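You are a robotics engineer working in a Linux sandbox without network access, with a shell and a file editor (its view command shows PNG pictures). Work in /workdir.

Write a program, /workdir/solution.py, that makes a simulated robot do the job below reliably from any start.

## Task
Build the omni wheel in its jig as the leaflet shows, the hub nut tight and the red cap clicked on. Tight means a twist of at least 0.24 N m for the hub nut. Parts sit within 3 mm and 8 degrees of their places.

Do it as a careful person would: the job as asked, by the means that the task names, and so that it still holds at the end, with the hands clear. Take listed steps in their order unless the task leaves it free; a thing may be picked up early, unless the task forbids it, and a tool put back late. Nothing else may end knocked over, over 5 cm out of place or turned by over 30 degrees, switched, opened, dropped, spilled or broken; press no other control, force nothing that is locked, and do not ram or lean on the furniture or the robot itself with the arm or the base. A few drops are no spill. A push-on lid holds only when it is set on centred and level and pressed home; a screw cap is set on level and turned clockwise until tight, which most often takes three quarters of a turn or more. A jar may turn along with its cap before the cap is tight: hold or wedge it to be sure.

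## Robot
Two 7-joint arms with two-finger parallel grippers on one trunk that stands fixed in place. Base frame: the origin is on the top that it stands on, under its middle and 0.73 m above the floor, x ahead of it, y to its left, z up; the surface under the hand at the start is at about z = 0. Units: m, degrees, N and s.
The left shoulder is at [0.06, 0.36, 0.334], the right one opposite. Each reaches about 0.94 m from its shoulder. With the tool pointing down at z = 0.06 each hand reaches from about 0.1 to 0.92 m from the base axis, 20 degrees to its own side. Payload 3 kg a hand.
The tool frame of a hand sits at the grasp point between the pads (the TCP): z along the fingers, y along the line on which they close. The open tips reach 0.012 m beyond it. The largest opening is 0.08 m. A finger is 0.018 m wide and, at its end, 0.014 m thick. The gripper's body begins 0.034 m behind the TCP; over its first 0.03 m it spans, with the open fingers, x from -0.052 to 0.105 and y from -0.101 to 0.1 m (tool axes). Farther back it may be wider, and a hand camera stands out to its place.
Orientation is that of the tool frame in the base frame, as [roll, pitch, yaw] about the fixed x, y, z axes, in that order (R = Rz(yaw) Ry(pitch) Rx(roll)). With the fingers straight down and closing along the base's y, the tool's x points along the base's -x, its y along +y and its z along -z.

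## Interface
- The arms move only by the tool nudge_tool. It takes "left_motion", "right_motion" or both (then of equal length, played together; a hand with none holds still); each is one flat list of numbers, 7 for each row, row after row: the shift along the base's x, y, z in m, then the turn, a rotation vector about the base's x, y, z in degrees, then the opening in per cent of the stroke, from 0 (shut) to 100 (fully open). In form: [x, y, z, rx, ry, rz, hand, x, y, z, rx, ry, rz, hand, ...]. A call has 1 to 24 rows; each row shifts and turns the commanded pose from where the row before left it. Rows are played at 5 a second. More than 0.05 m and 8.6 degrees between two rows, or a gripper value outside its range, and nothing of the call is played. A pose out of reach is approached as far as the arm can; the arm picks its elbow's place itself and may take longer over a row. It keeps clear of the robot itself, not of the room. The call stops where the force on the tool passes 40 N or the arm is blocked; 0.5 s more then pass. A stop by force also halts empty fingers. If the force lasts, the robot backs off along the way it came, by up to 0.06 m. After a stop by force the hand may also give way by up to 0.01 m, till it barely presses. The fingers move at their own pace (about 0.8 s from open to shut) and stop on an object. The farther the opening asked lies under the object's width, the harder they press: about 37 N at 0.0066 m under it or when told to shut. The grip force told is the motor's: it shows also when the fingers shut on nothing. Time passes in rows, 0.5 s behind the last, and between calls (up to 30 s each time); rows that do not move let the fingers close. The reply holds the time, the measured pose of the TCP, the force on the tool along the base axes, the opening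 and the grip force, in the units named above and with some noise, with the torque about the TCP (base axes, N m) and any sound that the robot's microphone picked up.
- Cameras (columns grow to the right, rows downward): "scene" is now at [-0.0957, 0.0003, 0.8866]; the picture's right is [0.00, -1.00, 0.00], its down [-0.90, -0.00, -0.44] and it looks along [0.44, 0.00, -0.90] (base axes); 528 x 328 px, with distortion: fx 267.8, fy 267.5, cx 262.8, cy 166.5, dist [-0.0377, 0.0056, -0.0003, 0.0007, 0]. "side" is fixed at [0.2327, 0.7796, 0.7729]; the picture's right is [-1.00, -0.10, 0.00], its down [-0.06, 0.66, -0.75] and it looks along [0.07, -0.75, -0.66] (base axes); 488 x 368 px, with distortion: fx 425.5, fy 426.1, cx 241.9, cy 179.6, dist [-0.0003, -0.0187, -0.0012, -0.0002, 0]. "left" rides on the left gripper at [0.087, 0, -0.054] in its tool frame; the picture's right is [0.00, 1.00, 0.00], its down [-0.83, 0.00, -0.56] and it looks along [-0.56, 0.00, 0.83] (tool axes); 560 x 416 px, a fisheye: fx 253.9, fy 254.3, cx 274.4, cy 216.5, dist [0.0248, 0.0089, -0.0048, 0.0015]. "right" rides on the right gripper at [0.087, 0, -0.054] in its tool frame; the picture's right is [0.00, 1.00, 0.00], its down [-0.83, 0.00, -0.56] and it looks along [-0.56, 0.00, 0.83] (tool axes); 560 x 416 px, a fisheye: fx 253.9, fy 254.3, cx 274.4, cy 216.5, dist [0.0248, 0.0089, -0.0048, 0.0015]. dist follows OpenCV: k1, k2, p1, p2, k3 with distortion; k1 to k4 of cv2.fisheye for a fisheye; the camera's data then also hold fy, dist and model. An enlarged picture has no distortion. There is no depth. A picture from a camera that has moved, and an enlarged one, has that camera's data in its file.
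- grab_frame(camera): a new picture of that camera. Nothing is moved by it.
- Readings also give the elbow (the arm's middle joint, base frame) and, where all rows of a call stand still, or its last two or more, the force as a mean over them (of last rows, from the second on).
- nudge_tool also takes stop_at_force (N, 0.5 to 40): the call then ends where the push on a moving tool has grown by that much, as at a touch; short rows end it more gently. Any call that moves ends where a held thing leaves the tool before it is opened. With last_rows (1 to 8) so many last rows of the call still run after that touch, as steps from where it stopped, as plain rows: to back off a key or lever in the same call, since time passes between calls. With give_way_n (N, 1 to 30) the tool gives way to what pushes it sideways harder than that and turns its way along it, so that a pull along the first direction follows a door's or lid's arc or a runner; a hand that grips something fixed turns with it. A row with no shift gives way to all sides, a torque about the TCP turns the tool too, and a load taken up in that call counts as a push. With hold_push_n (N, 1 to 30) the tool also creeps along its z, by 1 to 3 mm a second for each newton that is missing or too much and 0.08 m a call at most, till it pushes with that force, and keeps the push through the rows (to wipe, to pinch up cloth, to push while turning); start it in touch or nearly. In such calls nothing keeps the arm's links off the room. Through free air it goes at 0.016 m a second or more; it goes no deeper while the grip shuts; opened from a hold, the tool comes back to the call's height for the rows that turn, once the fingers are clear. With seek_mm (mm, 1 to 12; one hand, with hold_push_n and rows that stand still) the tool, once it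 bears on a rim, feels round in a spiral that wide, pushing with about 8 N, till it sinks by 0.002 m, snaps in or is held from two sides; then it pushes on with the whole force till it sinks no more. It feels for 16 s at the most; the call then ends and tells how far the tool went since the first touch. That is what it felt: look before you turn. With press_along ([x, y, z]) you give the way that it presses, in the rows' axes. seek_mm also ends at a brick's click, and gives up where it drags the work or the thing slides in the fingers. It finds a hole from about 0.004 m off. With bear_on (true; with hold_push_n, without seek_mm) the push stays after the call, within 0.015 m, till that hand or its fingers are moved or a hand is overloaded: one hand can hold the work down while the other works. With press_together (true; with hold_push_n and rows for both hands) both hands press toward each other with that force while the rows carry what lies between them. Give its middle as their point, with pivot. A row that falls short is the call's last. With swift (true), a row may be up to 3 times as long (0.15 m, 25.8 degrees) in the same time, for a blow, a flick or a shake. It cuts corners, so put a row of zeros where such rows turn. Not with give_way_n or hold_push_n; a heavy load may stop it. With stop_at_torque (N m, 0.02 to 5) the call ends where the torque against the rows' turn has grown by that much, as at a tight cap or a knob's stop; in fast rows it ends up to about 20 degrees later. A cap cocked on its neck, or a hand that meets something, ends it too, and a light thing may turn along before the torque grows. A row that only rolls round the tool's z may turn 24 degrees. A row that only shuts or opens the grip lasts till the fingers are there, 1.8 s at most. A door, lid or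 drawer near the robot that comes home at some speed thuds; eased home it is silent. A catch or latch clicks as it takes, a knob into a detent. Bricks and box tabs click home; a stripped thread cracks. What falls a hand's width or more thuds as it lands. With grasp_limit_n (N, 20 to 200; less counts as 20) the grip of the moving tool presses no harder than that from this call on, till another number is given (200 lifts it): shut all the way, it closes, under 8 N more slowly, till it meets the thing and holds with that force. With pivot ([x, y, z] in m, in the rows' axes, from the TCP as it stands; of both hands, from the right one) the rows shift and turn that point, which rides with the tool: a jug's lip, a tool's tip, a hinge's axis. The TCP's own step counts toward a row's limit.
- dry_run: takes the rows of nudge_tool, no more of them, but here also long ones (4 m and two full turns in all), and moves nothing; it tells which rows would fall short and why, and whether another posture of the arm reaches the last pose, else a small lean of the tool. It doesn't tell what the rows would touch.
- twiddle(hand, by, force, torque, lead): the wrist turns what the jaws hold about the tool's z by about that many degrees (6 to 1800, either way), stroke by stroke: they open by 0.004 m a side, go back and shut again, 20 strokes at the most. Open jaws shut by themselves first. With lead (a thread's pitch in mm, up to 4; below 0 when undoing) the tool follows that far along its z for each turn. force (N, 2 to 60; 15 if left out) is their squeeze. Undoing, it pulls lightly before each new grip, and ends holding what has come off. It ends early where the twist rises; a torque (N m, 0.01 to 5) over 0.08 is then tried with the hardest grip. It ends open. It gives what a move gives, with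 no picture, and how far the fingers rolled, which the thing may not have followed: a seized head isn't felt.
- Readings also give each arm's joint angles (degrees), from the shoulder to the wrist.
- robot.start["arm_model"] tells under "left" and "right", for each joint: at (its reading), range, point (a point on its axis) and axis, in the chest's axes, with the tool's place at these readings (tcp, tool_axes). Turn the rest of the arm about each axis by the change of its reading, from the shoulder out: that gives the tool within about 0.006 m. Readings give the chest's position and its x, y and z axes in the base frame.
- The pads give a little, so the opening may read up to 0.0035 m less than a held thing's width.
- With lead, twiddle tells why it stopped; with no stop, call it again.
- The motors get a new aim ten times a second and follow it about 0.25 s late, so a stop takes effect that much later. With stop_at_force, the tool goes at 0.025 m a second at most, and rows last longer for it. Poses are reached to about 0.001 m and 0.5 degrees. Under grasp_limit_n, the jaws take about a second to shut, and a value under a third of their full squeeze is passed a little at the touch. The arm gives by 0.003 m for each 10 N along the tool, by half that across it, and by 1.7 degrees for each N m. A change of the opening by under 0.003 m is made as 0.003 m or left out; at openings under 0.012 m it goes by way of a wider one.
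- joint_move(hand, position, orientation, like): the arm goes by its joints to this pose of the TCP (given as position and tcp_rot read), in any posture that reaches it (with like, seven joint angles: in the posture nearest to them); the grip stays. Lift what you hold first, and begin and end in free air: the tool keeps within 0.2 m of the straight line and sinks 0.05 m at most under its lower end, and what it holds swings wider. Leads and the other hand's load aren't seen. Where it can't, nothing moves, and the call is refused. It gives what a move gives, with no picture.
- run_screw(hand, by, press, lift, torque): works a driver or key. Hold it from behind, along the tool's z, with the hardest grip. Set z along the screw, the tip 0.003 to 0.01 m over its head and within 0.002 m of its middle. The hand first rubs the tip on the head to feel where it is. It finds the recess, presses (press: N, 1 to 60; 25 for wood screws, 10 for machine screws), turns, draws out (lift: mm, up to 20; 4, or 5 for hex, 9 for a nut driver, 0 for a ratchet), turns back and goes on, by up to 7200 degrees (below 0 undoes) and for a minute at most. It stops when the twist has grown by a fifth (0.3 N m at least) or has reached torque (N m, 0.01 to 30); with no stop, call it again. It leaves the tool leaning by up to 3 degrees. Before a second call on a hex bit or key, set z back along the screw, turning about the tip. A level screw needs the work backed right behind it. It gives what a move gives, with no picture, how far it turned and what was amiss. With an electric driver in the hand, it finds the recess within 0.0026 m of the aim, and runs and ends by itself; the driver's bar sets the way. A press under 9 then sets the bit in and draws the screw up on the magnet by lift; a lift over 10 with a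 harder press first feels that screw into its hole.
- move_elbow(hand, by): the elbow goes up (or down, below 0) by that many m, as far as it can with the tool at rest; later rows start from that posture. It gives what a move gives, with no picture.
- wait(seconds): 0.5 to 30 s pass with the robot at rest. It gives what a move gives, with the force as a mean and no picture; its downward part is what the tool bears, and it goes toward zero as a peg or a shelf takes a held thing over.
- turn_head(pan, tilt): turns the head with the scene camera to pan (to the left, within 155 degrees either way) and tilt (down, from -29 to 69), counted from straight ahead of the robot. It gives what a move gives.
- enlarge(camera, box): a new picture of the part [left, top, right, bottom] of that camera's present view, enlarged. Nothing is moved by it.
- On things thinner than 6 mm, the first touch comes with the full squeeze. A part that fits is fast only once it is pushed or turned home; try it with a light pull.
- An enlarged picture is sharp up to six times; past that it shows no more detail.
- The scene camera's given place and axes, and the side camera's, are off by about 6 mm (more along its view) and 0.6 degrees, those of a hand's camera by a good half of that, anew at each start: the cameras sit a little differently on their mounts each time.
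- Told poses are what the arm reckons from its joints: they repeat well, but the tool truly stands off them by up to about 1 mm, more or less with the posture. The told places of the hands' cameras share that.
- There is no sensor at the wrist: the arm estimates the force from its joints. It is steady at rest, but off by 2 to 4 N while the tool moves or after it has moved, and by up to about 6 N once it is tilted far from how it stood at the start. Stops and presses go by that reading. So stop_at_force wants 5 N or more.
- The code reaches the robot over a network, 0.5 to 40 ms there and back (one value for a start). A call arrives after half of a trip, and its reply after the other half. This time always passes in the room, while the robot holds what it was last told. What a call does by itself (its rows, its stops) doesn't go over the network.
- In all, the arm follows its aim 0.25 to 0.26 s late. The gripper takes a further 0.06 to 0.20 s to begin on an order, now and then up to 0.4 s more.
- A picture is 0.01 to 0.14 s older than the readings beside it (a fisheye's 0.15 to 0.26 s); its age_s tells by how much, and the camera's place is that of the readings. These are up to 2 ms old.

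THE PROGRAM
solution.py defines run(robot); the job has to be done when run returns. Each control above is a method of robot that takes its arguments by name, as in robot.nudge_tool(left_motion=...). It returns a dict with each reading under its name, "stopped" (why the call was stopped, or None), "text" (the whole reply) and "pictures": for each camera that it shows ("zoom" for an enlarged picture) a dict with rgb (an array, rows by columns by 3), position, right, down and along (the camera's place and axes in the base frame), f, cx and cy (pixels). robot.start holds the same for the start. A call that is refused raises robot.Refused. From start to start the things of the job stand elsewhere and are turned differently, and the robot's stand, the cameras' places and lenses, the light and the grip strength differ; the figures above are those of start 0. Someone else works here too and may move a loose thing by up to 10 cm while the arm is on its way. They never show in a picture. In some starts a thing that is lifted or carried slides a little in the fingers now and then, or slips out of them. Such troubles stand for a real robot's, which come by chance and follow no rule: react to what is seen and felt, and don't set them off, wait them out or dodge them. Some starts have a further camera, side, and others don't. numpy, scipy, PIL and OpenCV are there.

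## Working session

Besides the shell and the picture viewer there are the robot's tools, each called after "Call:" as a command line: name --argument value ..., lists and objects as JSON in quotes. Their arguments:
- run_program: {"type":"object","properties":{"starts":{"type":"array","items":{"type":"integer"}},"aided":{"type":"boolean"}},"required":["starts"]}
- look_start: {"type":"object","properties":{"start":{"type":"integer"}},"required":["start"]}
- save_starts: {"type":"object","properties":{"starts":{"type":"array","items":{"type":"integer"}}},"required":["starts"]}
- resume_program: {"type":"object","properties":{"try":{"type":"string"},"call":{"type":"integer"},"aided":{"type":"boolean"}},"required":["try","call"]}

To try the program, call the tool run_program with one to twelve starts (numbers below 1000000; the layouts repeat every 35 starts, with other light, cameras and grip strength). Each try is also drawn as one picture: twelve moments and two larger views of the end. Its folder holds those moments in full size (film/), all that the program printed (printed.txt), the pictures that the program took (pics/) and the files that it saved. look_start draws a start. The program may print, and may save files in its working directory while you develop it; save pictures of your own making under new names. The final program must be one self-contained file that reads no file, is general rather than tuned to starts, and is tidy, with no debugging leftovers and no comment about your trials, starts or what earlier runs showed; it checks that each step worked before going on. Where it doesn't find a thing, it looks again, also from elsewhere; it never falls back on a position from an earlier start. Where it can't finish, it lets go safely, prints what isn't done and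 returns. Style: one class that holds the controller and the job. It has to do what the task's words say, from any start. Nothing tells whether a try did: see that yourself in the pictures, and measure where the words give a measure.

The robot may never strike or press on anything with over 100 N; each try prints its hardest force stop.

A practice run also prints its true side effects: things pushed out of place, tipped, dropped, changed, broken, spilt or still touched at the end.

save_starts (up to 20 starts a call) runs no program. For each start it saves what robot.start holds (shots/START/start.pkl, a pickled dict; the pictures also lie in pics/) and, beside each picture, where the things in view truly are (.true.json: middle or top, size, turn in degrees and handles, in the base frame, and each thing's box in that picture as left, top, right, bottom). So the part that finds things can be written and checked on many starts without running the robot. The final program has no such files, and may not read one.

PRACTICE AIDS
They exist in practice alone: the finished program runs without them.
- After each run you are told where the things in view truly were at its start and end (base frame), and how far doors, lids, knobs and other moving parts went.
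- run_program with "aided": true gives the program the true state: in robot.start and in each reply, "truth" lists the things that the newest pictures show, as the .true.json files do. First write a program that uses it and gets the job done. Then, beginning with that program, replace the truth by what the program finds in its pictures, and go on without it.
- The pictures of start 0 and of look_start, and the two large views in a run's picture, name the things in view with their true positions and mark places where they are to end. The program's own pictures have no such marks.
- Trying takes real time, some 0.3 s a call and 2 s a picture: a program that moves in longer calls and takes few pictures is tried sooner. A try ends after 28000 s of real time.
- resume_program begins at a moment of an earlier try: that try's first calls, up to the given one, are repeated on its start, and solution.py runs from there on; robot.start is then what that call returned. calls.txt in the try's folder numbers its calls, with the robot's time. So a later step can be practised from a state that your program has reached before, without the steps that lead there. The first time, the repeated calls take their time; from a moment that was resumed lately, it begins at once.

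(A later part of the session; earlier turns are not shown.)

```bash
cd /workdir && cat src/f_job.py
```

```text
# ------------------------------------------------------------------ the job

class WheelBuilder:
    """Finds the parts and puts them together in the jig, each with the hand that reaches it best.
    A step that cannot be done raises RuntimeError."""

    def __init__(self, robot):
        self.robot, self.state, self.settled = robot, robot.start, True
        self.random = np.random.default_rng(0)
        self.things, self.steps = make_things(), make_steps()
        self.scene_error = pose()
        self.barred, self.ground, self.clicks, self.twist = [], [], 0, 0.0
        self.arms = {}
        if robot.start["time"] > 0: return  #DBG
        for hand in HANDS:
            lens = robot.start["pictures"][hand]
            self.arms[hand] = Record(lens=lens, mount=inverse(self.tool(hand)) @ told_camera(lens), twist=np.zeros(6),
                                     aim=self.tool(hand), opening=STROKE, load=None)

    def log(self, *words):  #DBG
        def show(w):  #DBG
            if isinstance(w, np.ndarray) and w.shape == (4, 4):  #DBG
                e = Rotation.from_matrix(w[:3, :3]).as_euler("xyz", degrees=True)  #DBG
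                return "(%.1f %.1f %.1f | %.1f %.1f %.1f)" % (*(w[:3, 3] / MM), *e)  #DBG
            if isinstance(w, np.ndarray):  #DBG
                return "[" + " ".join(("%.1f" % x).replace(".0", "") for x in w.ravel()) + "]"  #DBG
            return "%.2f" % w if isinstance(w, (float, np.floating)) else str(w)  #DBG
        with open("log.txt", "a") as f:  #DBG
            print("%6.1f" % self.state["time"], *map(show, words), file=f)  #DBG

    def dump(self, k):  #DBG
        import pickle  #DBG
        self.act("wait", seconds=0.5); self.log("dump", k)  #DBG
        pickle.dump(dict(k=k, arms=self.arms, scene_error=self.scene_error, ground=self.ground, twist=self.twist, things={t.name: (t.pose, t.slot, t.fixed) for t in self.things.values()}), open("state_%.1f.pkl" % self.state["time"], "wb"))  #DBG

    def resume(self):  #DBG
        import pickle, glob  #DBG
        if self.arms: return 0  #DBG
        d = pickle.load(open(sorted(glob.glob("/workdir/runs/*/state_%.1f.pkl" % self.state["time"]))[-1], "rb"))  #DBG
        self.arms, self.scene_error, self.ground = d["arms"], d["scene_error"], d["ground"]  #DBG
        for n, (p, s, f) in d["things"].items(): t = self.things[n]; t.pose, t.slot, t.fixed, t.belief = p, s if s is None else min(SLOTS, key=lambda x: apart(x, s)), f, 1  #DBG
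        self.twist = d.get("twist", 0)  #DBG
        return d["k"] or 1e-9 and -1  #DBG

    def sketch(self, picture, shape, place, others, name):  #DBG
        self.count = getattr(self, "count", 0) + 1  #DBG
        im = np.clip(picture.lens["rgb"][:, :, ::-1] * (120 / max(np.median(picture.lens["rgb"]), 60)), 0, 255).astype(np.uint8).copy()  #DBG
        for p in edges_in(picture, shape, place, others)[0][::2]:  #DBG
            cv2.circle(im, tuple(np.rint(p * 8).astype(int).tolist()), 8, (0, 255, 0), -1, cv2.LINE_AA, 3)  #DBG
        cv2.imwrite("v%03d_%d_%s.jpg" % (self.count, self.state["time"], name.replace(" ", "_")), im)  #DBG

    # -------------------------------------------------------------- readings and moves

    def tool(self, hand):
        axes = Rotation.from_euler("xyz", self.state[hand + "_tcp_rot"], degrees=True)
        return frame(self.state[hand + "_position"], axes.as_matrix())

    def joints(self, hand):
        return np.array(self.state[hand + "_joint angles"])

    def gap(self, hand):
        return self.state[hand + "_finger_gap"]

    def act(self, control, **arguments):
        """Calls one of the robot's controls; tells whether it ran to its end."""
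        self.state, self.settled = getattr(self.robot, control)(**arguments), False
        self.clicks += any(sound in str(self.state.get("heard")) for sound in ("snap", "click"))
        if self.state["stopped"]:  #DBG
            self.log("     stopped:", *[self.tool(h) for h in HANDS if "left the tool" in self.state["stopped"] and self.arms[h].load], str(self.state["stopped"]).replace("the force on the tool changed by as much as was asked; the commanded pose now lies on the row's line, as far along as the tool got", "touch")[:200])  #DBG
        for text in self.state["text"].split("\n"):  #DBG
            if "sound" in text or "heard" in text:  #DBG
                self.log("     SOUND", text, self.state.get("heard"))  #DBG
        return not self.state["stopped"]

    def settle(self):
        if not self.settled:
            self.act("wait", seconds=0.5)
            self.settled = True

    def rows_to(self, hand, goal, pitch):
        arm = self.arms[hand]
        shift = goal[:3, 3] - arm.aim[:3, 3]
        turn = Rotation.from_matrix(goal[:3, :3] @ arm.aim[:3, :3].T).as_rotvec(degrees=True)
        count = int(max(np.linalg.norm(shift) / pitch, np.linalg.norm(turn) / 6)) + 1
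        return np.tile(np.r_[shift / count, turn / count, 100 * arm.opening / STROKE], (count, 1))

    def can_glide(self, hand, goal):
        text = self.robot.dry_run(**{hand + "_motion": self.rows_to(hand, goal, 0.02).ravel().tolist()})["text"]
        if "every row is in reach" not in text:  #DBG
            self.log("     dry run:", text[:300])  #DBG
        return "every row is in reach" in text

    def glide(self, hand, goal, pitch=0.02, **options):
        """Moves the tool along a straight line; tells whether it got to the end."""
        arm, rows = self.arms[hand], self.rows_to(hand, goal, pitch)
        done = all(self.act("nudge_tool", **{hand + "_motion": rows[k:k + 24].ravel().tolist()}, **options)
                   for k in range(0, len(rows), 24))
        here, way = self.tool(hand), unit(goal[:3, 3] - arm.aim[:3, 3])
        give = 0.4 * abs(self.state[hand + "_force"][2]) * done
        arm.aim = goal if done else frame(goal[:3, 3] + way * (way @ (here[:3, 3] - goal[:3, 3])), goal[:3, :3])
        if not is_within(arm.aim, here, spread(3, 3, 4 + give, 3, 3, 3)):
            self.log("     off aim", arm.aim, here, self.state["text"][-200:])  #DBG
            arm.aim, done = here, False
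        return done

    def rise(self, hand, height, pitch=0.02):
        return self.glide(hand, raised(self.arms[hand].aim, height), pitch)

    def set_fingers(self, hand, opening):
        self.arms[hand].opening = opening
        self.glide(hand, self.arms[hand].aim)

    def swing(self, hand, joints):
        """Moves the joints straight to a posture, in pieces; tells whether they got there."""
        start = self.joints(hand)
        count = int(np.abs((joints - start) / [40, 30, 40, 30, 50, 50, 90]).max()) + 1
        for posture in np.linspace(start, joints, count + 1)[1:]:
            tool = forward(hand, posture)[0]
            try:
                done = self.act("joint_move", hand=hand, position=tool[:3, 3].tolist(), like=posture.tolist(),
                                orientation=Rotation.from_matrix(tool[:3, :3]).as_euler("xyz", degrees=True).tolist())
            except self.robot.Refused:
                import sys; self.log("     refused", hand, start, posture, sys.exc_info()[1])  #DBG
                return False
            self.arms[hand].aim = tool if done else self.tool(hand)
            if not done:
                return False
        if np.abs(self.joints(hand) - joints).max() > 10:  #DBG
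            self.log("     other posture", hand, joints, self.joints(hand))  #DBG
        return True

    def follow_route(self, hand, joints):
        """Takes an arm to a posture by a clear way; tells whether it got there. Right beside the
        robot's own body the hand goes straight up and down, as the joints cannot be swung there."""
        height, goal = self.clear_above(hand, self.joints(hand))[0], forward(hand, joints)[0]
        if height:
            self.rise(hand, height)
        height, joints = self.clear_above(hand, joints)
        for detour in range(5):
            route = self.route(hand, joints, detour)
            if len(route) and all(self.swing(hand, posture) for posture in route):
                return not height or self.can_glide(hand, goal) and self.glide(hand, goal, stop_at_force=12)
        self.log("     NO WAY", hand, self.joints(hand), joints)  #DBG
        return False

    def park(self, hands=HANDS):
        for hand in hands:
            if np.abs(self.joints(hand) - PARKED).max() > 8 and not self.follow_route(hand, PARKED):
                raise RuntimeError(f"the {hand} arm cannot get out of the way")

    def travel(self, way):
        """Takes a hand to the start of a way, with the other one parked; tells whether it got there."""
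        self.park([hand for hand in HANDS if hand != way.hand])
        arrived = self.follow_route(way.hand, way.joints)
        if not arrived:
            self.barred.append((way.hand, way.tool))
        return arrived

    # -------------------------------------------------------------- keeping clear

    def known(self):
        return [thing for thing in self.things.values() if thing.pose is not None]

    def clearance(self, hand, joints, gap, near=None):
        """For each posture, the room that the arm has from the robot and from all else. When it is
        at work near some things, the fingers and their load may touch these and the table."""
        tool, centres = forward(hand, joints)
        load, tips = self.arms[hand].load, finger_balls(gap)
        if load is not None:
            tips = np.vstack([tips, np.insert(carry(load.pose, load.part.shape.points[::9]), 3, 0, axis=1)])
        balls = np.vstack([hand_balls(), tips])
        points = balls[:, :3] @ np.swapaxes(tool[:, :3, :3], 1, 2) + tool[:, None, :3, 3]
        own = [between_balls(points, balls[:, 3], centres[:, UPPER], RADII[UPPER]),
               (from_trunk(points) - balls[:, 3]).min(1), (from_trunk(centres[:, FAR]) - RADII[FAR]).min(1)]
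        points, radii = np.concatenate([centres[:, OUTER], points], 1), np.r_[RADII[OUTER], balls[:, 3]]
        other = HANDS[hand == "left"]
        other_tool, other_centres = forward(other, self.joints(other) if near is None else PARKED)
        own.append(between_balls(points, radii, np.vstack([other_centres, carry(other_tool, [[0, 0, -0.06]])]),
                                 np.r_[RADII, 0.11]) - 0.02)

        def least(distances, may_touch):
            return (distances - radii)[:, :-len(tips) if may_touch else None].min(1)

        room = [least(points[..., 2] - 0.02, False) if near is None else least(points[..., 2], True)]
        for thing in self.known():
            local = carry(inverse(thing.pose), points)
            if thing.name == "leaflet":
                room.append(least(np.minimum(thing.shape.distance(local) - 0.015, 0.26 - local[..., 1]), False))
            elif (np.linalg.norm(local - thing.shape.middle, axis=-1) - radii).min() < thing.shape.radius + 0.03:
                room.append(least(thing.shape.distance(local), thing.name in (near or ())))
        return np.stack([np.min(own, 0), np.min(room, 0)], 1)

    def above(self, hand, joints, height):
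        """The posture nearest to this one that has the tool higher by so much, or else the same."""
        choice = postures(hand, raised(forward(hand, joints)[0], height)) if height > 0.01 else ()
        return choice[np.abs(choice - joints).sum(1).argmin()] if len(choice) else joints

    def clear_above(self, hand, joints):
        """How far a hand has to rise from a posture to be well clear of the robot, and its posture there."""
        heights = np.arange(5) * 0.03
        choice = np.array([self.above(hand, joints, height) for height in heights])
        best = (np.minimum(self.clearance(hand, choice, self.gap(hand))[:, 0], 14 * MM) - heights / 30).argmax()
        return heights[best], choice[best]

    def route(self, hand, end, detour):
        """The shortest clear way to a posture by way of others; a detour shuns the plainest ways."""
        start, gap = self.joints(hand), self.gap(hand)
        nodes = [start, end, PARKED]
        for posture in (start, end, (start + end) / 2):
            for level in (0.11, 0.16, 0.22, 0.3, 0.4):
                higher = self.above(hand, posture, level - forward(hand, posture)[0][2, 3])
                if higher is not posture:
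                    nodes.append(posture := higher)
        count = 25 * (1 + detour)
        mixes = self.random.dirichlet([0.7] * 3, count) @ nodes[:3] + self.random.normal(0, 15, (count, 7))
        nodes = np.vstack([nodes, np.clip(mixes, LOWEST + 5, HIGHEST - 5)])
        clear = self.clearance(hand, nodes, gap)
        usable = (clear > (-4 * MM, 15 * MM)).all(1) | (np.arange(len(nodes)) < 3)
        nodes, clear = nodes[usable], clear[usable]
        lengths = np.linalg.norm((nodes[:, None] - nodes) * [1, 1, 1, 1, 0.6, 0.6, 0.3], axis=2) + 10
        lengths *= self.random.uniform(1, 1 + detour, lengths.shape)
        lengths[0, 1] *= not detour
        checked = set()
        while True:
            before, path = dijkstra(lengths, indices=0, return_predecessors=True)[1], [1]
            while path[0] > 0:
                path.insert(0, before[path[0]])
            if path[0] < 0:
                return []
            legs = [leg for leg in zip(path, path[1:]) if leg not in checked]
            if not legs:
                if len(path) > 2:  #DBG
                    self.log("     via", hand, *[forward(hand, nodes[k])[0] for k in path[1:-1]])  #DBG
                return nodes[path[1:]]
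            a, b = legs[0]
            checked.add((a, b))
            along = np.linspace(nodes[a], nodes[b], int(lengths[a, b] / 2) + 2)
            need = np.minimum((5 * MM, 25 * MM), np.minimum(clear[a], clear[b]) - 2 * MM)
            if (self.clearance(hand, along, gap) < need).any():
                lengths[a, b] = lengths[b, a] = 0

    def reach(self, hand, tool, lift=0.0, gap=STROKE, near=()):
        """The best posture from which a hand can go straight down by lift to a pose, or None."""
        if any(hand == other and is_within(tool, place, spread(*[10] * 6)) for other, place in self.barred):
            return None
        ends = []
        for place in (tool, raised(tool, lift)):
            choice = postures(hand, place)
            choice = choice[awkwardness(choice) < 9]
            if not len(choice):
                return None
            clear = self.clearance(hand, choice, gap, near)
            cost = awkwardness(choice) + 2 * (np.maximum(0, 1 - clear / (15 * MM)) ** 2).sum(1)
            ends.append((choice, np.where((clear > (-14 * MM, 0)).all(1), cost, np.inf)))
        (low, low_cost), (high, high_cost) = ends
        change = np.abs(low[:, None] - high).max(2)
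        cost = (low_cost[:, None] + high_cost) / 2 + (change / 35) ** 3 + np.abs(high - self.joints(hand)).sum(1) / 500
        best = np.unravel_index(cost.argmin(), cost.shape)
        return Record(hand=hand, tool=tool, joints=high[best[1]], cost=cost[best]) if cost[best] < 15 else None

    def best_way(self, hand, part, place, grip, lift, near):
< truncated lines 262-530 >
...lf.landing(part, place), None)
            part.astray, arm.load = True, None
        return arm.load is not None

    def landing(self, part, place):
        """Where a part comes to rest, on the table or on another thing, if it sinks from a place."""
        lowest = pose(*place[:2, 3], 0, yaw_of(place)) @ part.rests[0]
        for height in np.arange(0.12, 0, -2 * MM):
            if len(self.touching(part, raised(lowest, height))) > 1:
                return raised(lowest, height)
        return lowest

    def free_places(self, part, near):
        """Where a part may be laid, the best first, as poses and slots: the rack's empty slots for a
        roller, and places among the things on the table where it would lie clear of all."""
        for slot in SLOTS * (part.name in ROLLERS):
            if not any(thing.slot is slot for thing in self.things.values()):
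                yield self.things["rack"].pose @ slot, slot
        x, y = np.meshgrid(np.arange(0.16, 0.62, 0.02), np.arange(-0.5, 0.51, 0.02))
        spots = np.stack([x.ravel(), y.ravel(), 0 * x.ravel()], 1)
        room = np.min([from_trunk(spots) - 0.05] + [thing.shape.distance(carry(inverse(thing.pose), spots))
                                                    - 0.05 * (thing.name == "leaflet") for thing in self.known()], 0)
        merit = np.minimum(room - part.shape.radius, 0.05) - 0.08 * np.linalg.norm(spots - near, axis=1)
        outline_of_table = cv2.convexHull(np.array(self.ground, np.float32))
        for k, yaw in itertools.product(np.argsort(-merit)[::2], (0, 45)):
            if room[k] > part.shape.radius + 0.012 and cv2.pointPolygonTest(outline_of_table, spots[k, :2], True) > 0:
                yield pose(*spots[k, :2], 0, yaw) @ part.rests[0], None

    def set_down(self, hand):
        """Lays the part in the hand where it can be taken with a proper grip."""
        load = self.arms[hand].load
        part = load.part
        for place, slot in self.free_places(part, self.tool(hand)[:3, 3]):
            way = self.best_way(hand, part, place, load.grip, HOVER, self.touching(part, place))
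            again = (self.best_way(other, part, place, part.grips[0], HOVER, self.touching(part, place)) for other in HANDS)
            if way and way.cost < 4 and any(other and other.cost < 2.5 for other in again):
                self.log("set down", part.name, place, way.joints, way.cost)  #DBG
                if self.travel(way) or not self.is_holding(hand):
                    break
        else:
            raise RuntimeError(f"there is no free place for the {part.name}")
        self.look_at_load(hand)
        if self.is_holding(hand):
            if slot is None:
                place = nearest_likeness(part.shape, place, self.tool(hand) @ load.pose)
                self.glide(hand, raised(place, 20 * MM) @ inverse(load.pose), stop_at_force=9)
                self.glide(hand, raised(place, -5 * MM) @ inverse(load.pose), 2 * MM, stop_at_force=6)
            else:
                place = self.look_at_seat(hand, Record(base="rack", seat=slot))
                self.lower(hand, place, 0)
        if self.is_holding(hand):
            self.let_go(hand)
            part.pose, part.slot = place, slot
        self.glide(hand, raised(way.tool, HOVER))

    # -------------------------------------------------------------- fitting

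    def look_at_load(self, hand):
        """Measures how the part sits in the hand; tells whether it is there, as far as can be seen."""
        if not self.is_holding(hand):
            return False
        load = self.arms[hand].load
        sway = 0 if load.part.name in ROLLERS else 12
        slide = 10 - 8.5 * np.abs(load.grip.pose[:3, 1]) ** 4
        seen = self.measure(hand, load.part, self.tool(hand) @ load.pose,
                            spread(*slide, 0, sway, 0), spread(*slide, 1, sway, 2))
        if seen.score > 0.5 and seen.cover > 0.3:
            load.pose = inverse(seen.picture.tool) @ seen.pose
        return seen.score > 0.5 or seen.cover <= 0.3

    def look_at_seat(self, hand, step):
        """Measures the thing that takes the part in the hand; returns the part's pose on it."""
        load, base = self.arms[hand].load, self.things[step.base]
        seen = self.measure(hand, base, base.pose, spread(3, 3, 0, 0, 0, 2), spread(2, 2, 0.3, 0.2, 0.2, 2))
        if seen.score > 0.4:
            self.put(base, seen.pose)
        return nearest_likeness(load.part.shape, base.pose @ step.seat, self.tool(hand) @ load.pose)

    def lower(self, hand, seat, depth):
        """Feeds the part in the hand down to a height over its seat, pecking round about where it
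        meets an edge; tells whether it got there."""
        load = self.arms[hand].load

        def height():
            return (self.tool(hand) @ load.pose)[2, 3] - seat[2, 3]

        self.glide(hand, raised(seat, height()) @ inverse(load.pose))
        self.glide(hand, raised(seat, load.part.entry + 3 * MM) @ inverse(load.pose), stop_at_force=9)
        target, slack = seat, 3 * MM if load.part.name in ROLLERS else 1.5 * MM
        for peck in range(10):
            self.glide(hand, raised(target, depth - 1.5 * MM) @ inverse(load.pose), 2 * MM, stop_at_force=7)
            self.log("   peck", peck, "height", height() / MM, "err", ((self.tool(hand) @ load.pose)[:2, 3] - seat[:2, 3]) / MM, np.array(self.state[hand + "_force"]))  #DBG
            if not self.is_holding(hand) or height() > depth + slack and not self.look_at_load(hand):
                return False
            if height() < depth + slack:
                return True
            aside = 0.45 * np.sqrt(peck) * spin(2, 137.5 * peck)[:2, 0]
            target = pose(*(aside * MM)) @ seat @ pose(yaw=0.8 * np.sin(2.1 * peck))
            self.rise(hand, 2 * MM)
            self.glide(hand, raised(target, height()) @ inverse(load.pose))
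        return False

    def let_go(self, hand):
        arm = self.arms[hand]
        part = arm.load.part
        part.pose = self.tool(hand) @ arm.load.pose
        self.set_fingers(hand, arm.load.grip.opening)
        arm.load = None

    def bring_to_seat(self, hand, step):
        """Lowers the part in the hand onto its seat; returns that, or None if it does not get there."""
        load = self.arms[hand].load
        part, is_fastener = load.part, load.part.name in ("nut", "cap")
        way = self.way_to_seat(hand, part, load.grip, step)
        self.log("fit", part.name, hand, *([way.tool, way.joints, way.cost] if way else []))  #DBG
        if not (way and self.travel(way)):
            return None
        leeway = spread(2, 2, 6, 2, 2, 9) if is_fastener else spread(8, 2, 12, 3, 8, 9)
        for attempt in range(3):
            if not (self.look_at_load(hand) and is_within(inverse(load.grip.pose), load.pose, leeway)):
                return None
            seat = self.look_at_seat(hand, step)
            if self.lower(hand, seat, part.entry if is_fastener else part.let_go):
                return seat
            self.rise(hand, seat[2, 3] + part.hover - (self.tool(hand) @ load.pose)[2, 3])
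        return None

    def push_home(self, hand, part, force, stir):
        """Presses on a part's highest point with the shut fingers, which stir round by so much."""
        top = max(carry(part.pose, part.tops), key=lambda point: point[2])
        near = [thing.name for thing in self.known() if thing.fixed] + [part.name]
        ways = [self.reach(hand, pose(*top, yaw) @ pose(z=12 * MM) @ DOWN, HOVER, 0, near) for yaw in range(0, 360, 15)]
        way = min(filter(None, ways), key=lambda way: way.cost, default=None)
        self.log("   push home", top / MM, way and way.tool)  #DBG
        if way and self.travel(way):
            self.set_fingers(hand, 0)
            self.glide(hand, raised(way.tool, 3 * MM), stop_at_force=9)
            ring = np.vstack([np.zeros((4, 3)), stir * spin(2, np.arange(0, 360, 30))[..., 0], np.zeros((2, 3))])
            rows = np.pad(np.diff(ring, axis=0), ((0, 0), (0, 4)))
            self.act("nudge_tool", **{hand + "_motion": rows.ravel().tolist()}, hold_push_n=force)
            self.log("   pushed", self.tool(hand), np.array(self.state[hand + "_force"]))  #DBG
            self.arms[hand].aim = self.tool(hand)
            self.glide(hand, raised(way.tool, HOVER))
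            self.set_fingers(hand, STROKE)

    def see_home(self, hand, part, seat, clicks):
        """Makes sure that a part sits in its seat, with a push if need be; tells whether it does.
        The cap should also have added to the clicks heard."""
        tilt = 4 * (part.name not in ROLLERS)
        for attempt in range(4):
            seen = self.measure(hand, part, seat, spread(3, 3, 4, 0, 0, 4), spread(3, 3, 3, 3, tilt, 4))
            if seen.score < 0.5:
                seen = self.measure(hand, part, raised(seat, part.entry / 2),
                                    spread(9, 9, 4 + part.entry / 2 / MM, 0, 0, 6), spread(9, 9, 30, 4, tilt, 6))
            if seen.score < 0.4:
                break
            part.pose = seen.pose
            is_silent = part.name == "cap" and self.clicks == clicks and not attempt
            if is_within(seat, seen.pose, spread(2.2, 2.2, 2.2, 5, 5, 5)) and not is_silent:
                part.pose = pose(*seen.pose[:2, 3], seat[2, 3], yaw_of(seen.pose))
                return True
            self.log("NOT SEATED")  #DBG
            if attempt < 3:
                self.push_home(hand, part, *((30, 0) if part.name == "cap" else (7, (1.5 + 1.5 * attempt) * MM)))
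        return False

    def fit_part(self, hand, step):
        """Sets the part in the hand on its seat; tells whether it is there."""
        load, clicks = self.arms[hand].load, self.clicks
        part, seat = load.part, self.bring_to_seat(hand, step)
        if seat is not None:
            goal = seat @ inverse(load.pose)
            if part.name == "nut":
                self.screw_on(hand, goal)
            else:
                if part.name == "cap":
                    self.glide(hand, raised(goal, -10 * MM), MM)
                    self.log("   press", (self.tool(hand)[2, 3] - goal[2, 3]) / MM, np.array(self.state[hand + "_force"]))  #DBG
                    self.glide(hand, goal)
                self.let_go(hand)
            self.glide(hand, raised(goal, part.let_go + 50 * MM))
        elif self.is_holding(hand):
            self.set_down(hand)
            return False
        else:
            seat = nearest_likeness(part.shape, self.things[step.base].pose @ step.seat, part.pose)
            if part.name == "nut" or apart(part.pose, seat) > 0.01:
                return False
            self.set_fingers(hand, load.grip.opening)
        part.fixed = self.see_home(hand, part, seat, clicks) and not (part.name == "nut" and self.twist < TIGHT_ENOUGH)
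        part.astray = not part.fixed
        return part.fixed

    def twist_felt(self, hand):
        self.act("wait", seconds=0.5)
        return self.state[hand + "_ft_torque"][2]

    def tighten(self, hand, tool):
        """Turns the nut on with a hard grip, a little at a time; returns the highest twist that it bore."""
        opening, twists = self.arms[hand].opening, []
        self.glide(hand, tool @ pose(yaw=-40))
        idle = np.mean([self.twist_felt(hand) for _ in range(3)])
        self.set_fingers(hand, 0)
        while len(twists) < 30 and max(twists, default=0) < TIGHT:
            self.glide(hand, self.arms[hand].aim @ pose(yaw=3))
            twists.append(self.twist_felt(hand) - idle)
        self.log("      twists", np.array(twists) * 100)  #DBG
        self.set_fingers(hand, opening)
        self.glide(hand, tool)
        return max(twists)

    def screw_on(self, hand, goal):
        """Runs the nut down the stud, watching how far it has come, and tightens it."""
        arm = self.arms[hand]
        nut, seat = arm.load.part, goal @ arm.load.pose
        self.glide(hand, raised(goal, nut.entry - 4 * MM), MM, stop_at_force=5)
        height = self.tool(hand)[2, 3] - goal[2, 3]
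        self.log("   touch at", height / MM, np.array(self.state[hand + "_force"]))  #DBG
        nut.pose, arm.opening, arm.load = seat, arm.load.grip.opening, None
        for _ in range(10):
            runs_freely = self.act("twiddle", hand=hand, by=720, force=20, torque=0.1, lead=1.5)
            arm.aim = self.tool(hand)
            self.log("   twiddle", arm.aim, self.state["fingers rolled"], self.state["strokes"])  #DBG
            seen = self.measure(hand, nut, raised(seat, max(height - 2 * MM, 0)), spread(3, 3, 5), spread(3, 3, 5, 1, 1))
            if seen.score < 0.3:
                return
            height = seen.pose[2, 3] - seat[2, 3]
            self.glide(hand, raised(goal, height))
            if not runs_freely and height < 1.5 * MM:
                self.twist = self.tighten(hand, goal)
                if self.twist >= TIGHT_ENOUGH:
                    return
        raise RuntimeError("the nut does not come tight")

    # -------------------------------------------------------------- the whole job

    def do_step(self, step):
        self.log("STEP", step.title)  #DBG
        for attempt in range(12):
            way = self.choose(step)
            if not self.pick(way):
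                continue
            if not way.is_final:
                self.set_down(way.hand)
            elif self.fit_part(way.hand, step):
                return
        raise RuntimeError(f"all tries with the {step.title} failed")

    def withdraw(self):
        """Lays down what the hands hold, if need be right where they are, and takes them out of the way."""
        for hand in filter(self.is_holding, HANDS):
            with suppress(RuntimeError, self.robot.Refused):
                self.set_down(hand)
            if self.is_holding(hand):
                self.glide(hand, raised(self.arms[hand].aim, -self.tool(hand)[2, 3]), stop_at_force=6)
                self.let_go(hand)
                self.rise(hand, HOVER)
        self.park()

    def build(self):
        to_do = list(self.steps)
        try:
            first = self.resume()  #DBG
            if first: self.take_stock = lambda: 0; to_do = to_do[max(first, 0):]  #DBG
            self.take_stock()
            while to_do:
                self.dump(len(self.steps) - len(to_do))  #DBG
                self.do_step(to_do[0])
                del to_do[0]
            print(f"The wheel is built; the nut bore a twist of {self.twist:.2f} N m.")
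        except (RuntimeError, ValueError, self.robot.Refused) as trouble:
            import traceback; self.log("FAILED", trouble, traceback.format_exc())  #DBG
            print(f"Stopped: {trouble}. Not done: {', '.join(step.title for step in to_do)}.")
        try:
            self.withdraw()
        except (RuntimeError, self.robot.Refused) as trouble:
            print(f"The hands are not parked: {trouble}.")


def run(robot):
    WheelBuilder(robot).build()
```

```bash
cd /workdir && sed -n 258,535p src/f_job.py
```

```text
        best = np.unravel_index(cost.argmin(), cost.shape)
        return Record(hand=hand, tool=tool, joints=high[best[1]], cost=cost[best]) if cost[best] < 15 else None

    def best_way(self, hand, part, place, grip, lift, near):
        """The best way for a hand to a grip on a part that is at a place, or None."""
        ways = [self.reach(hand, likeness @ grip.pose, lift, grip.opening, near)
                for likeness in likenesses(part.shape, place)]
        return min(filter(None, ways), key=lambda way: way.cost, default=None)

    def way_to_seat(self, hand, part, grip, step):
        seat = raised(self.things[step.base].pose @ step.seat, part.let_go)
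        near = [thing.name for thing in self.known() if thing.fixed]
        return self.best_way(hand, part, seat, grip, part.hover - part.let_go, near)

    def touching(self, part, place):
        """The names of a part and of the things that it touches at a place."""
        return [part.name] + [thing.name for thing in self.known() if thing.name != "leaflet" and
                              thing.shape.distance(carry(inverse(thing.pose) @ place, part.shape.points)).min() < MM]

    def way_to_part(self, hand, part, grip):
        way = self.best_way(hand, part, part.pose, grip, HOVER, self.touching(part, part.pose))
        if way:
            way.part, way.grip = part, grip
            way.cost += grip.cost
        return way

    # -------------------------------------------------------------- looking

    def view(self, hand):
        arm = self.arms[hand]
        return make_view(arm.lens, twisted(self.tool(hand) @ arm.mount, arm.twist))

    def enlarge(self, camera, box):
        self.settle()
        data = self.robot.enlarge(camera=camera, box=box.tolist())["pictures"]["zoom"]
        if camera == "scene":
            return make_picture(data, self.scene_error @ told_camera(data))
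        picture = make_picture(data, twisted(told_camera(data), self.arms[camera].twist))
        picture.tool = told_camera(data) @ inverse(self.arms[camera].mount)
        return picture

    def blockers(self, hand, name):
        """What may stand between a hand's camera and a thing."""
        tool, load = self.tool(hand), self.arms[hand].load
        others = [(thing.shape, thing.pose) for thing in self.known()
                  if thing.name != name and apart(thing.pose, tool) < 0.13]
        if load is not None and load.part.name != name:
            others.append((load.part.shape, tool @ load.pose))
        return others + [(fingers_shape(self.gap(hand)), tool)]

    def measure(self, hand, thing, prior, span, sigma):
        """Fits a thing in a close-up of the place where it should be."""
        shape, round_about = self.shape_of(thing), np.r_[np.ones(5), thing.shape.period > 0]
        box = box_round(self.view(hand), carry(prior, shape.points), 4 * MM + span[:3].max())
        if box is None:
            raise RuntimeError(f"the {hand} camera does not face the {thing.name}")
        picture = self.enlarge(hand, box)
        others = self.blockers(hand, thing.name)
        seen = max((fit(picture, shape, prior, share * span * round_about, sigma * round_about, others)
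                    for share in (0.3, 1)), key=lambda seen: seen.score)
        seen.picture = picture
        self.log("   see", thing.name, seen.pose, "off", twist_between(prior, seen.pose) / spread(*[1] * 6), "score", seen.score, "cover", seen.cover)  #DBG
        self.sketch(picture, shape, seen.pose, self.blockers(hand, thing.name), thing.name)  #DBG
        import pickle; pickle.dump(dict(name=thing.name, hand=hand, lens=picture.lens, camera=picture.camera, tool=picture.tool, prior=prior, span=span, sigma=sigma, pose=seen.pose, score=seen.score, gap=self.gap(hand), time=self.state["time"], poses={t.name: t.pose for t in self.known()}, slots=[t.name for t in self.things.values() if t.slot is not None], load=self.arms[hand].load and (self.arms[hand].load.part.name, self.arms[hand].load.pose)), open("m%03d.pkl" % self.count, "wb"))  #DBG
        return seen

    def shape_of(self, thing):
        """What is to be seen of a thing: the rack comes with its rollers."""
        if thing.name != "rack":
            return thing.shape
        rollers = [(part.shape, part.slot) for part in self.things.values() if part.slot is not None]
        return joined([(thing.shape, pose())] + rollers, thing.shape.period)

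    def put(self, thing, place):
        """Notes where a thing is; the rollers in the rack go with it."""
        thing.pose = place if thing.pose is None else nearest_likeness(thing.shape, place, thing.pose)
        for part in self.things.values():
            if thing.name == "rack" and part.slot is not None:
                part.pose = thing.pose @ part.slot

    def plan_view(self, camera, view, low, high, tiles, pitch):
        """A plan of the table between two corners, from enlarged tiles of a camera's view."""
        x, y = np.meshgrid(*np.linspace(low, high, 25).T)
        box = box_round(view, np.stack([x.ravel(), y.ravel(), 0 * x.ravel()], 1), 0.01)
        plan = make_plan([self.enlarge(camera, tile) for tile in tiles_of(box, tiles)],
                         low - 0.05, high + (0.25, 0.1), pitch)
        for hand in HANDS:
            column = np.array([(0, -0.36, 0.03), (0.06, -0.36, 0.03), (0.06, -0.36, 0.12), (0.06, -0.36, 0.22)])
            for centre in np.vstack([column * MIRROR[hand], forward(hand, self.joints(hand))[1]]):
                rule_out(plan, centre + 0.06 * np.vstack([np.eye(3), -np.eye(3)]))
        rule_out(plan, np.array(list(itertools.product((-0.1, 0.06), (-0.03, 0.03), (0, 0.12)))))
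        return plan

    def identify(self, plan, wanted, low, high):
        """Looks for things in a plan view, one after the other; tells which of them remain in doubt."""
        for thing in self.known():
            if thing.name not in wanted and thing.belief > thing.least:
                rule_out(plan, carry(thing.pose, thing.shape.points))
        for thing in (self.things[name] for name in wanted):
            shape = self.shape_of(thing)
            hits = [seen for rest in thing.rests[:None if thing.astray or thing.misses else 1]
                    for seen in hunt(plan, shape, rest, low, high, 6)
                    if (not thing.colours or colour_at(plan, shape, seen.pose) in thing.colours)
                    and sum(apart(seen.pose, miss) < 0.02 for miss in thing.misses) < 2]
            self.log("      hits", thing.name, *["%.2f%s(%.0f %.0f %.0f)" % (s.score, colour_at(plan, shape, s.pose)[0], *(s.pose[:2, 3] / MM), yaw_of(s.pose)) for s in hits[:3]])  #DBG
            best = max(hits, key=lambda seen: seen.score, default=None)
            if best and best.score > min(thing.least, thing.belief):
                self.put(thing, best.pose)
                thing.belief = best.score
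                if best.score > thing.least:
                    rule_out(plan, carry(thing.pose, shape.points))
        cv2.imwrite("plan_%d.jpg" % self.state["time"], np.clip(plan.lens["rgb"][:, :, ::-1] * (0.8 + 0.5 * plan.open[..., None]), 0, 255).astype(np.uint8))  #DBG
        return [name for name in wanted if self.things[name].belief <= self.things[name].least]

    def survey(self, wanted):
        """Looks over the whole table with the head's camera; tells what remains in doubt."""
        self.park()
        self.act("turn_head", pan=0, tilt=64)
        self.settle()
        data = self.robot.grab_frame(camera="scene")["pictures"]["scene"]
        view = make_view(data, self.scene_error @ told_camera(data))
        plan = self.plan_view("scene", view, TABLE_LOW, TABLE_HIGH, 3, 1.25 * MM)
        return self.identify(plan, wanted, TABLE_LOW, TABLE_HIGH)

    def look_round(self, wanted):
        """Looks with the hands' cameras where the arms' columns hide the table from the head."""
        for hand in HANDS:
            y = -0.52 * MIRROR[hand][1]
            way = wanted and self.reach(hand, pose(0.36, y, 0.32, 180) @ DOWN)
            if way and self.travel(way):
                low, high = np.array([-0.08, y - 0.2]), np.array([0.5, y + 0.2])
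                wanted = self.identify(self.plan_view(hand, self.view(hand), low, high, 2, MM), wanted, low, high)
        return wanted

    def search_again(self, thing):
        """Looks for all the loose things anew, as one of them is not where it was."""
        thing.belief, thing.pose = NO_BELIEF, None
        wanted = [other.name for other in self.things.values() if not other.fixed and other.slot is None]
        wanted.sort(key=lambda name: name != thing.name or len(thing.misses) < 3)
        if thing.name in self.survey(wanted):
            self.look_round([thing.name])
        if thing.pose is None:
            raise RuntimeError(f"the {thing.name} is nowhere to be seen")

    def calibrate(self, hand):
        """Finds how a hand's camera sits on its mount by looking at the jig from all sides;
        returns the jig's pose."""
        arm, jig = self.arms[hand], self.things["jig"]
        away = unit((jig.pose[:3, 3] - SHOULDER * MIRROR[hand])[:2])
        for shift in (0, 0.04, 0.08):
            over = pose(*(jig.pose[:2, 3] + shift * away), 0.14, yaw_of(jig.pose))
            ways = [self.reach(hand, over @ pose(yaw=yaw) @ DOWN) for yaw in range(0, 360, 45)]
            ways = sorted((way for way in ways if way and way.cost < 6), key=lambda way: way.joints[6])
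            if len(ways) >= 4:
                break
        sightings, guess = [], jig.pose
        for k in sorted({round(share * (len(ways) - 1)) for share in np.linspace(0, 1, 4) if ways}):
            if not self.travel(ways[k]):
                continue
            doubt = 14 if sightings else 28
            seen = self.measure(hand, jig, guess, spread(doubt, doubt, 6, 0, 0, 3), spread(20, 20, 6, 1, 1, 3))
            if seen.score > 0.4:
                sightings.append((seen.picture.camera, inverse(seen.picture.camera) @ seen.pose, seen.information))
                guess = pose(*seen.pose[:2, 3], 0, yaw_of(seen.pose))
        if len(sightings) < 2:
            raise RuntimeError("the jig was not seen from near by")
        arm.twist, place = solve_mount(sightings, guess)
        self.log("calibrated", hand, arm.twist / spread(*[1] * 6), place)  #DBG
        return place

    def take_stock(self):
        """Finds all the things, and sets the head's camera right by what the hands see of the jig."""
        self.survey([name for name in self.things if name not in ROLLERS])
        for thing in (self.things["leaflet"], self.things["jig"]):
            if thing.belief <= thing.least:
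                self.search_again(thing)
            thing.fixed = True
        for hand in HANDS:
            correction = self.calibrate(hand) @ inverse(self.things["jig"].pose)
            self.scene_error = correction @ self.scene_error
            for thing in self.known():
                thing.pose = correction @ thing.pose
        self.look_round([thing.name for thing in self.things.values()
                         if thing.belief <= thing.least and thing.slot is None and not thing.fixed])
        self.ground = [thing.pose[:2, 3] for thing in self.known()] + [(0.06, -0.36), (0.06, 0.36)]

    # -------------------------------------------------------------- picking

    def choose(self, step):
        """The best way to a part for this step: with a grip that leads on to its seat, or else with a mover."""
        parts = [self.things[name] for name in step.parts if not self.things[name].fixed]
        parts = [part for part in parts if part.astray] or parts
        for part in parts:
            if part.pose is None:
                self.search_again(part if part.slot is None else self.things["rack"])
        ways = []
        for hand, grip in itertools.product(HANDS, parts[0].grips):
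            onward = self.way_to_seat(hand, parts[0], grip, step)
            for way in filter(None, [self.way_to_part(hand, part, grip) for part in parts if onward]):
                way.cost, way.is_final = way.cost + onward.cost, True
                ways.append(way)
        if not any(way.cost < 7 for way in ways):
            for way in filter(None, itertools.starmap(self.way_to_part, itertools.product(HANDS, parts, parts[0].movers))):
                way.cost, way.is_final = way.cost + 5, False
                ways.append(way)
        if not ways:
            raise RuntimeError("no hand reaches the part")
        return min(ways, key=lambda way: way.cost)

    def spot(self, hand, part):
        """Measures a part from above, after the rack if it lies there; tells whether it is there."""
        span, sigma = spread(12, 12, 0, 0, 0, 8), spread(10, 10, 0.5, 0.1, 0.1, 8)
        for thing in ([] if part.slot is None else [self.things["rack"]]) + [part]:
            if thing.astray:
                span, sigma = spread(15, 15, 5, 0, 0, 12), spread(15, 15, 3, 4, 4 * (part.name not in ROLLERS), 12)
            seen = self.measure(hand, thing, thing.pose, span, sigma)
            if seen.score < 0.45:
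                thing.misses.append(thing.pose)
                if len(thing.misses) > 1:
                    thing.slot = None
                if thing.slot is None:
                    self.search_again(thing)
                else:
                    thing.astray = True
                return False
            self.put(thing, seen.pose)
            thing.belief, span = 1.0, spread(2, 2, 0, 0, 0, 2)
        return True

    def pick(self, way):
        """Takes a part from the table; tells whether it is in the hand."""
        hand, part, grip, arm = way.hand, way.part, way.grip, self.arms[way.hand]
        self.log("pick", part.name, hand, way.tool, way.joints, way.cost)  #DBG
        if not self.travel(way):
            return False
        self.set_fingers(hand, grip.opening)
        if not self.spot(hand, part):
            return False
        place = nearest_likeness(part.shape, part.pose, way.tool @ inverse(grip.pose))
        tool = place @ grip.pose
        if not self.reach(hand, tool, HOVER, grip.opening, self.touching(part, place)):
            return False
        self.glide(hand, raised(tool, HOVER))
        if not (self.can_glide(hand, tool) and self.glide(hand, tool, stop_at_force=9)):
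            self.barred.append((hand, tool))
            self.glide(hand, raised(tool, HOVER))
            return False
        seen = self.measure(hand, part, place, spread(4, 4, 0, 0, 0, 4), spread(4, 4, 0.5, 0.1, 0.1, 4))
        if seen.score > 0.4:
            centred = frame(np.r_[(seen.pose @ grip.pose)[:2, 3], tool[2, 3]], (seen.pose @ grip.pose)[:3, :3])
            if not is_within(centred, self.tool(hand), spread(1, 0.7, 5, 5, 5, 1.5)):
                self.glide(hand, centred, stop_at_force=9)
            self.set_fingers(hand, 0)
            self.log("   gap", self.gap(hand) / MM, self.state[hand + "_gripper_force"])  #DBG
            if -4.5 * MM < self.gap(hand) - grip.width < 2.5 * MM:
                arm.load = Record(part=part, grip=grip, pose=inverse(grip.pose), gap=self.gap(hand),
                                  origin=place, slot=part.slot)
                part.pose, part.slot, part.astray, part.misses = None, None, False, []
                self.rise(hand, 10 * MM, 3 * MM)
                self.rise(hand, HOVER - 10 * MM)
                return self.is_holding(hand)
            self.set_fingers(hand, grip.opening)
        self.glide(hand, raised(tool, HOVER))
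        return False

    def is_holding(self, hand):
        """Tells whether the part is still in the hand; if not, notes where it should have fallen."""
        arm, load = self.arms[hand], self.arms[hand].load
        if load is not None and self.gap(hand) < load.gap - 6 * MM:
            self.log("LOST", arm.load.part.name, self.tool(hand)); self.robot.grab_frame(camera=hand)  #DBG
            part, place = load.part, self.tool(hand) @ load.pose
            is_back = apart(place, load.origin) < 0.015
            part.pose, part.slot = (load.origin, load.slot) if is_back else (self.landing(part, place), None)
            part.astray, arm.load = True, None
        return arm.load is not None

    def landing(self, part, place):
        """Where a part comes to rest, on the table or on another thing, if it sinks from a place."""
```

```bash
cd /workdir && python3 build.py && cat build.py tmp/sum.sh tmp/slides.py tmp/sub.py
```

```text
1589 lines
import sys,glob,re
src='\n\n'.join(open(f).read().rstrip('\n')+'\n' for f in sorted(glob.glob('/workdir/src/[a-z]_*.py')))
if 'final' in sys.argv:
    src='\n'.join(l for l in src.split('\n') if not l.endswith('#DBG'))
    src=re.sub(r'\n{3,}(?= )','\n\n',src); src=re.sub(r'\n{4,}','\n\n\n',src)
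open('/workdir/solution.py','w').write(src); compile(src,'solution.py','exec'); print(len(src.split('\n')),'lines')
for d in "$@"; do echo "== $d"; grep -h "NOT SEATED\|LOST\|peck [2-9]\|FAILED\|NO WAY\|refused\|dry run\|off aim\|SOUND\|set down\|touch at\|press\|score 0\.[0-3]\|other posture\|stopped: [^s]\|stopped: stopped.*: [^t]" $d/log.txt | cut -c1-170; done
import re,sys,glob
for f in sys.argv[1:]:
    prev='';out=[]
    for l in open(f+'/log.txt'):
        if prev.startswith('fit') and ' see ' in l:
            m=re.search(r'see (.*?) \(.*off \[(.*?)\] score (\S+)',l); v=[float(x) for x in m.group(2).split()]
            if max(abs(x) for x in v[:3])>1.6 or max(abs(x) for x in v[3:])>2.5: out.append('%s %s %s %s'%(l.split()[0],m.group(1),v,m.group(3)))
        if 'LOST' in l: out.append(l.strip())
        w=l.split(None,1)[1] if len(l.split())>1 else ''
        if w.startswith('fit') or w.startswith('see'): prev=w
    print(f[5:],*out,sep='\n     ')
def sub(f,*pairs):
    f='/workdir/src/'+f
    s=open(f).read()
    for a,b in zip(pairs[::2],pairs[1::2]):
        assert a in s,(f,a); s=s.replace(a,b)
    open(f,'w').write(s)
def cut(f,a,b,new):
    f='/workdir/src/'+f
    s=open(f).read(); i=s.index(a); j=s.index(b,i+1) if b else len(s)
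    open(f,'w').write(s[:i]+new+s[j:])
```

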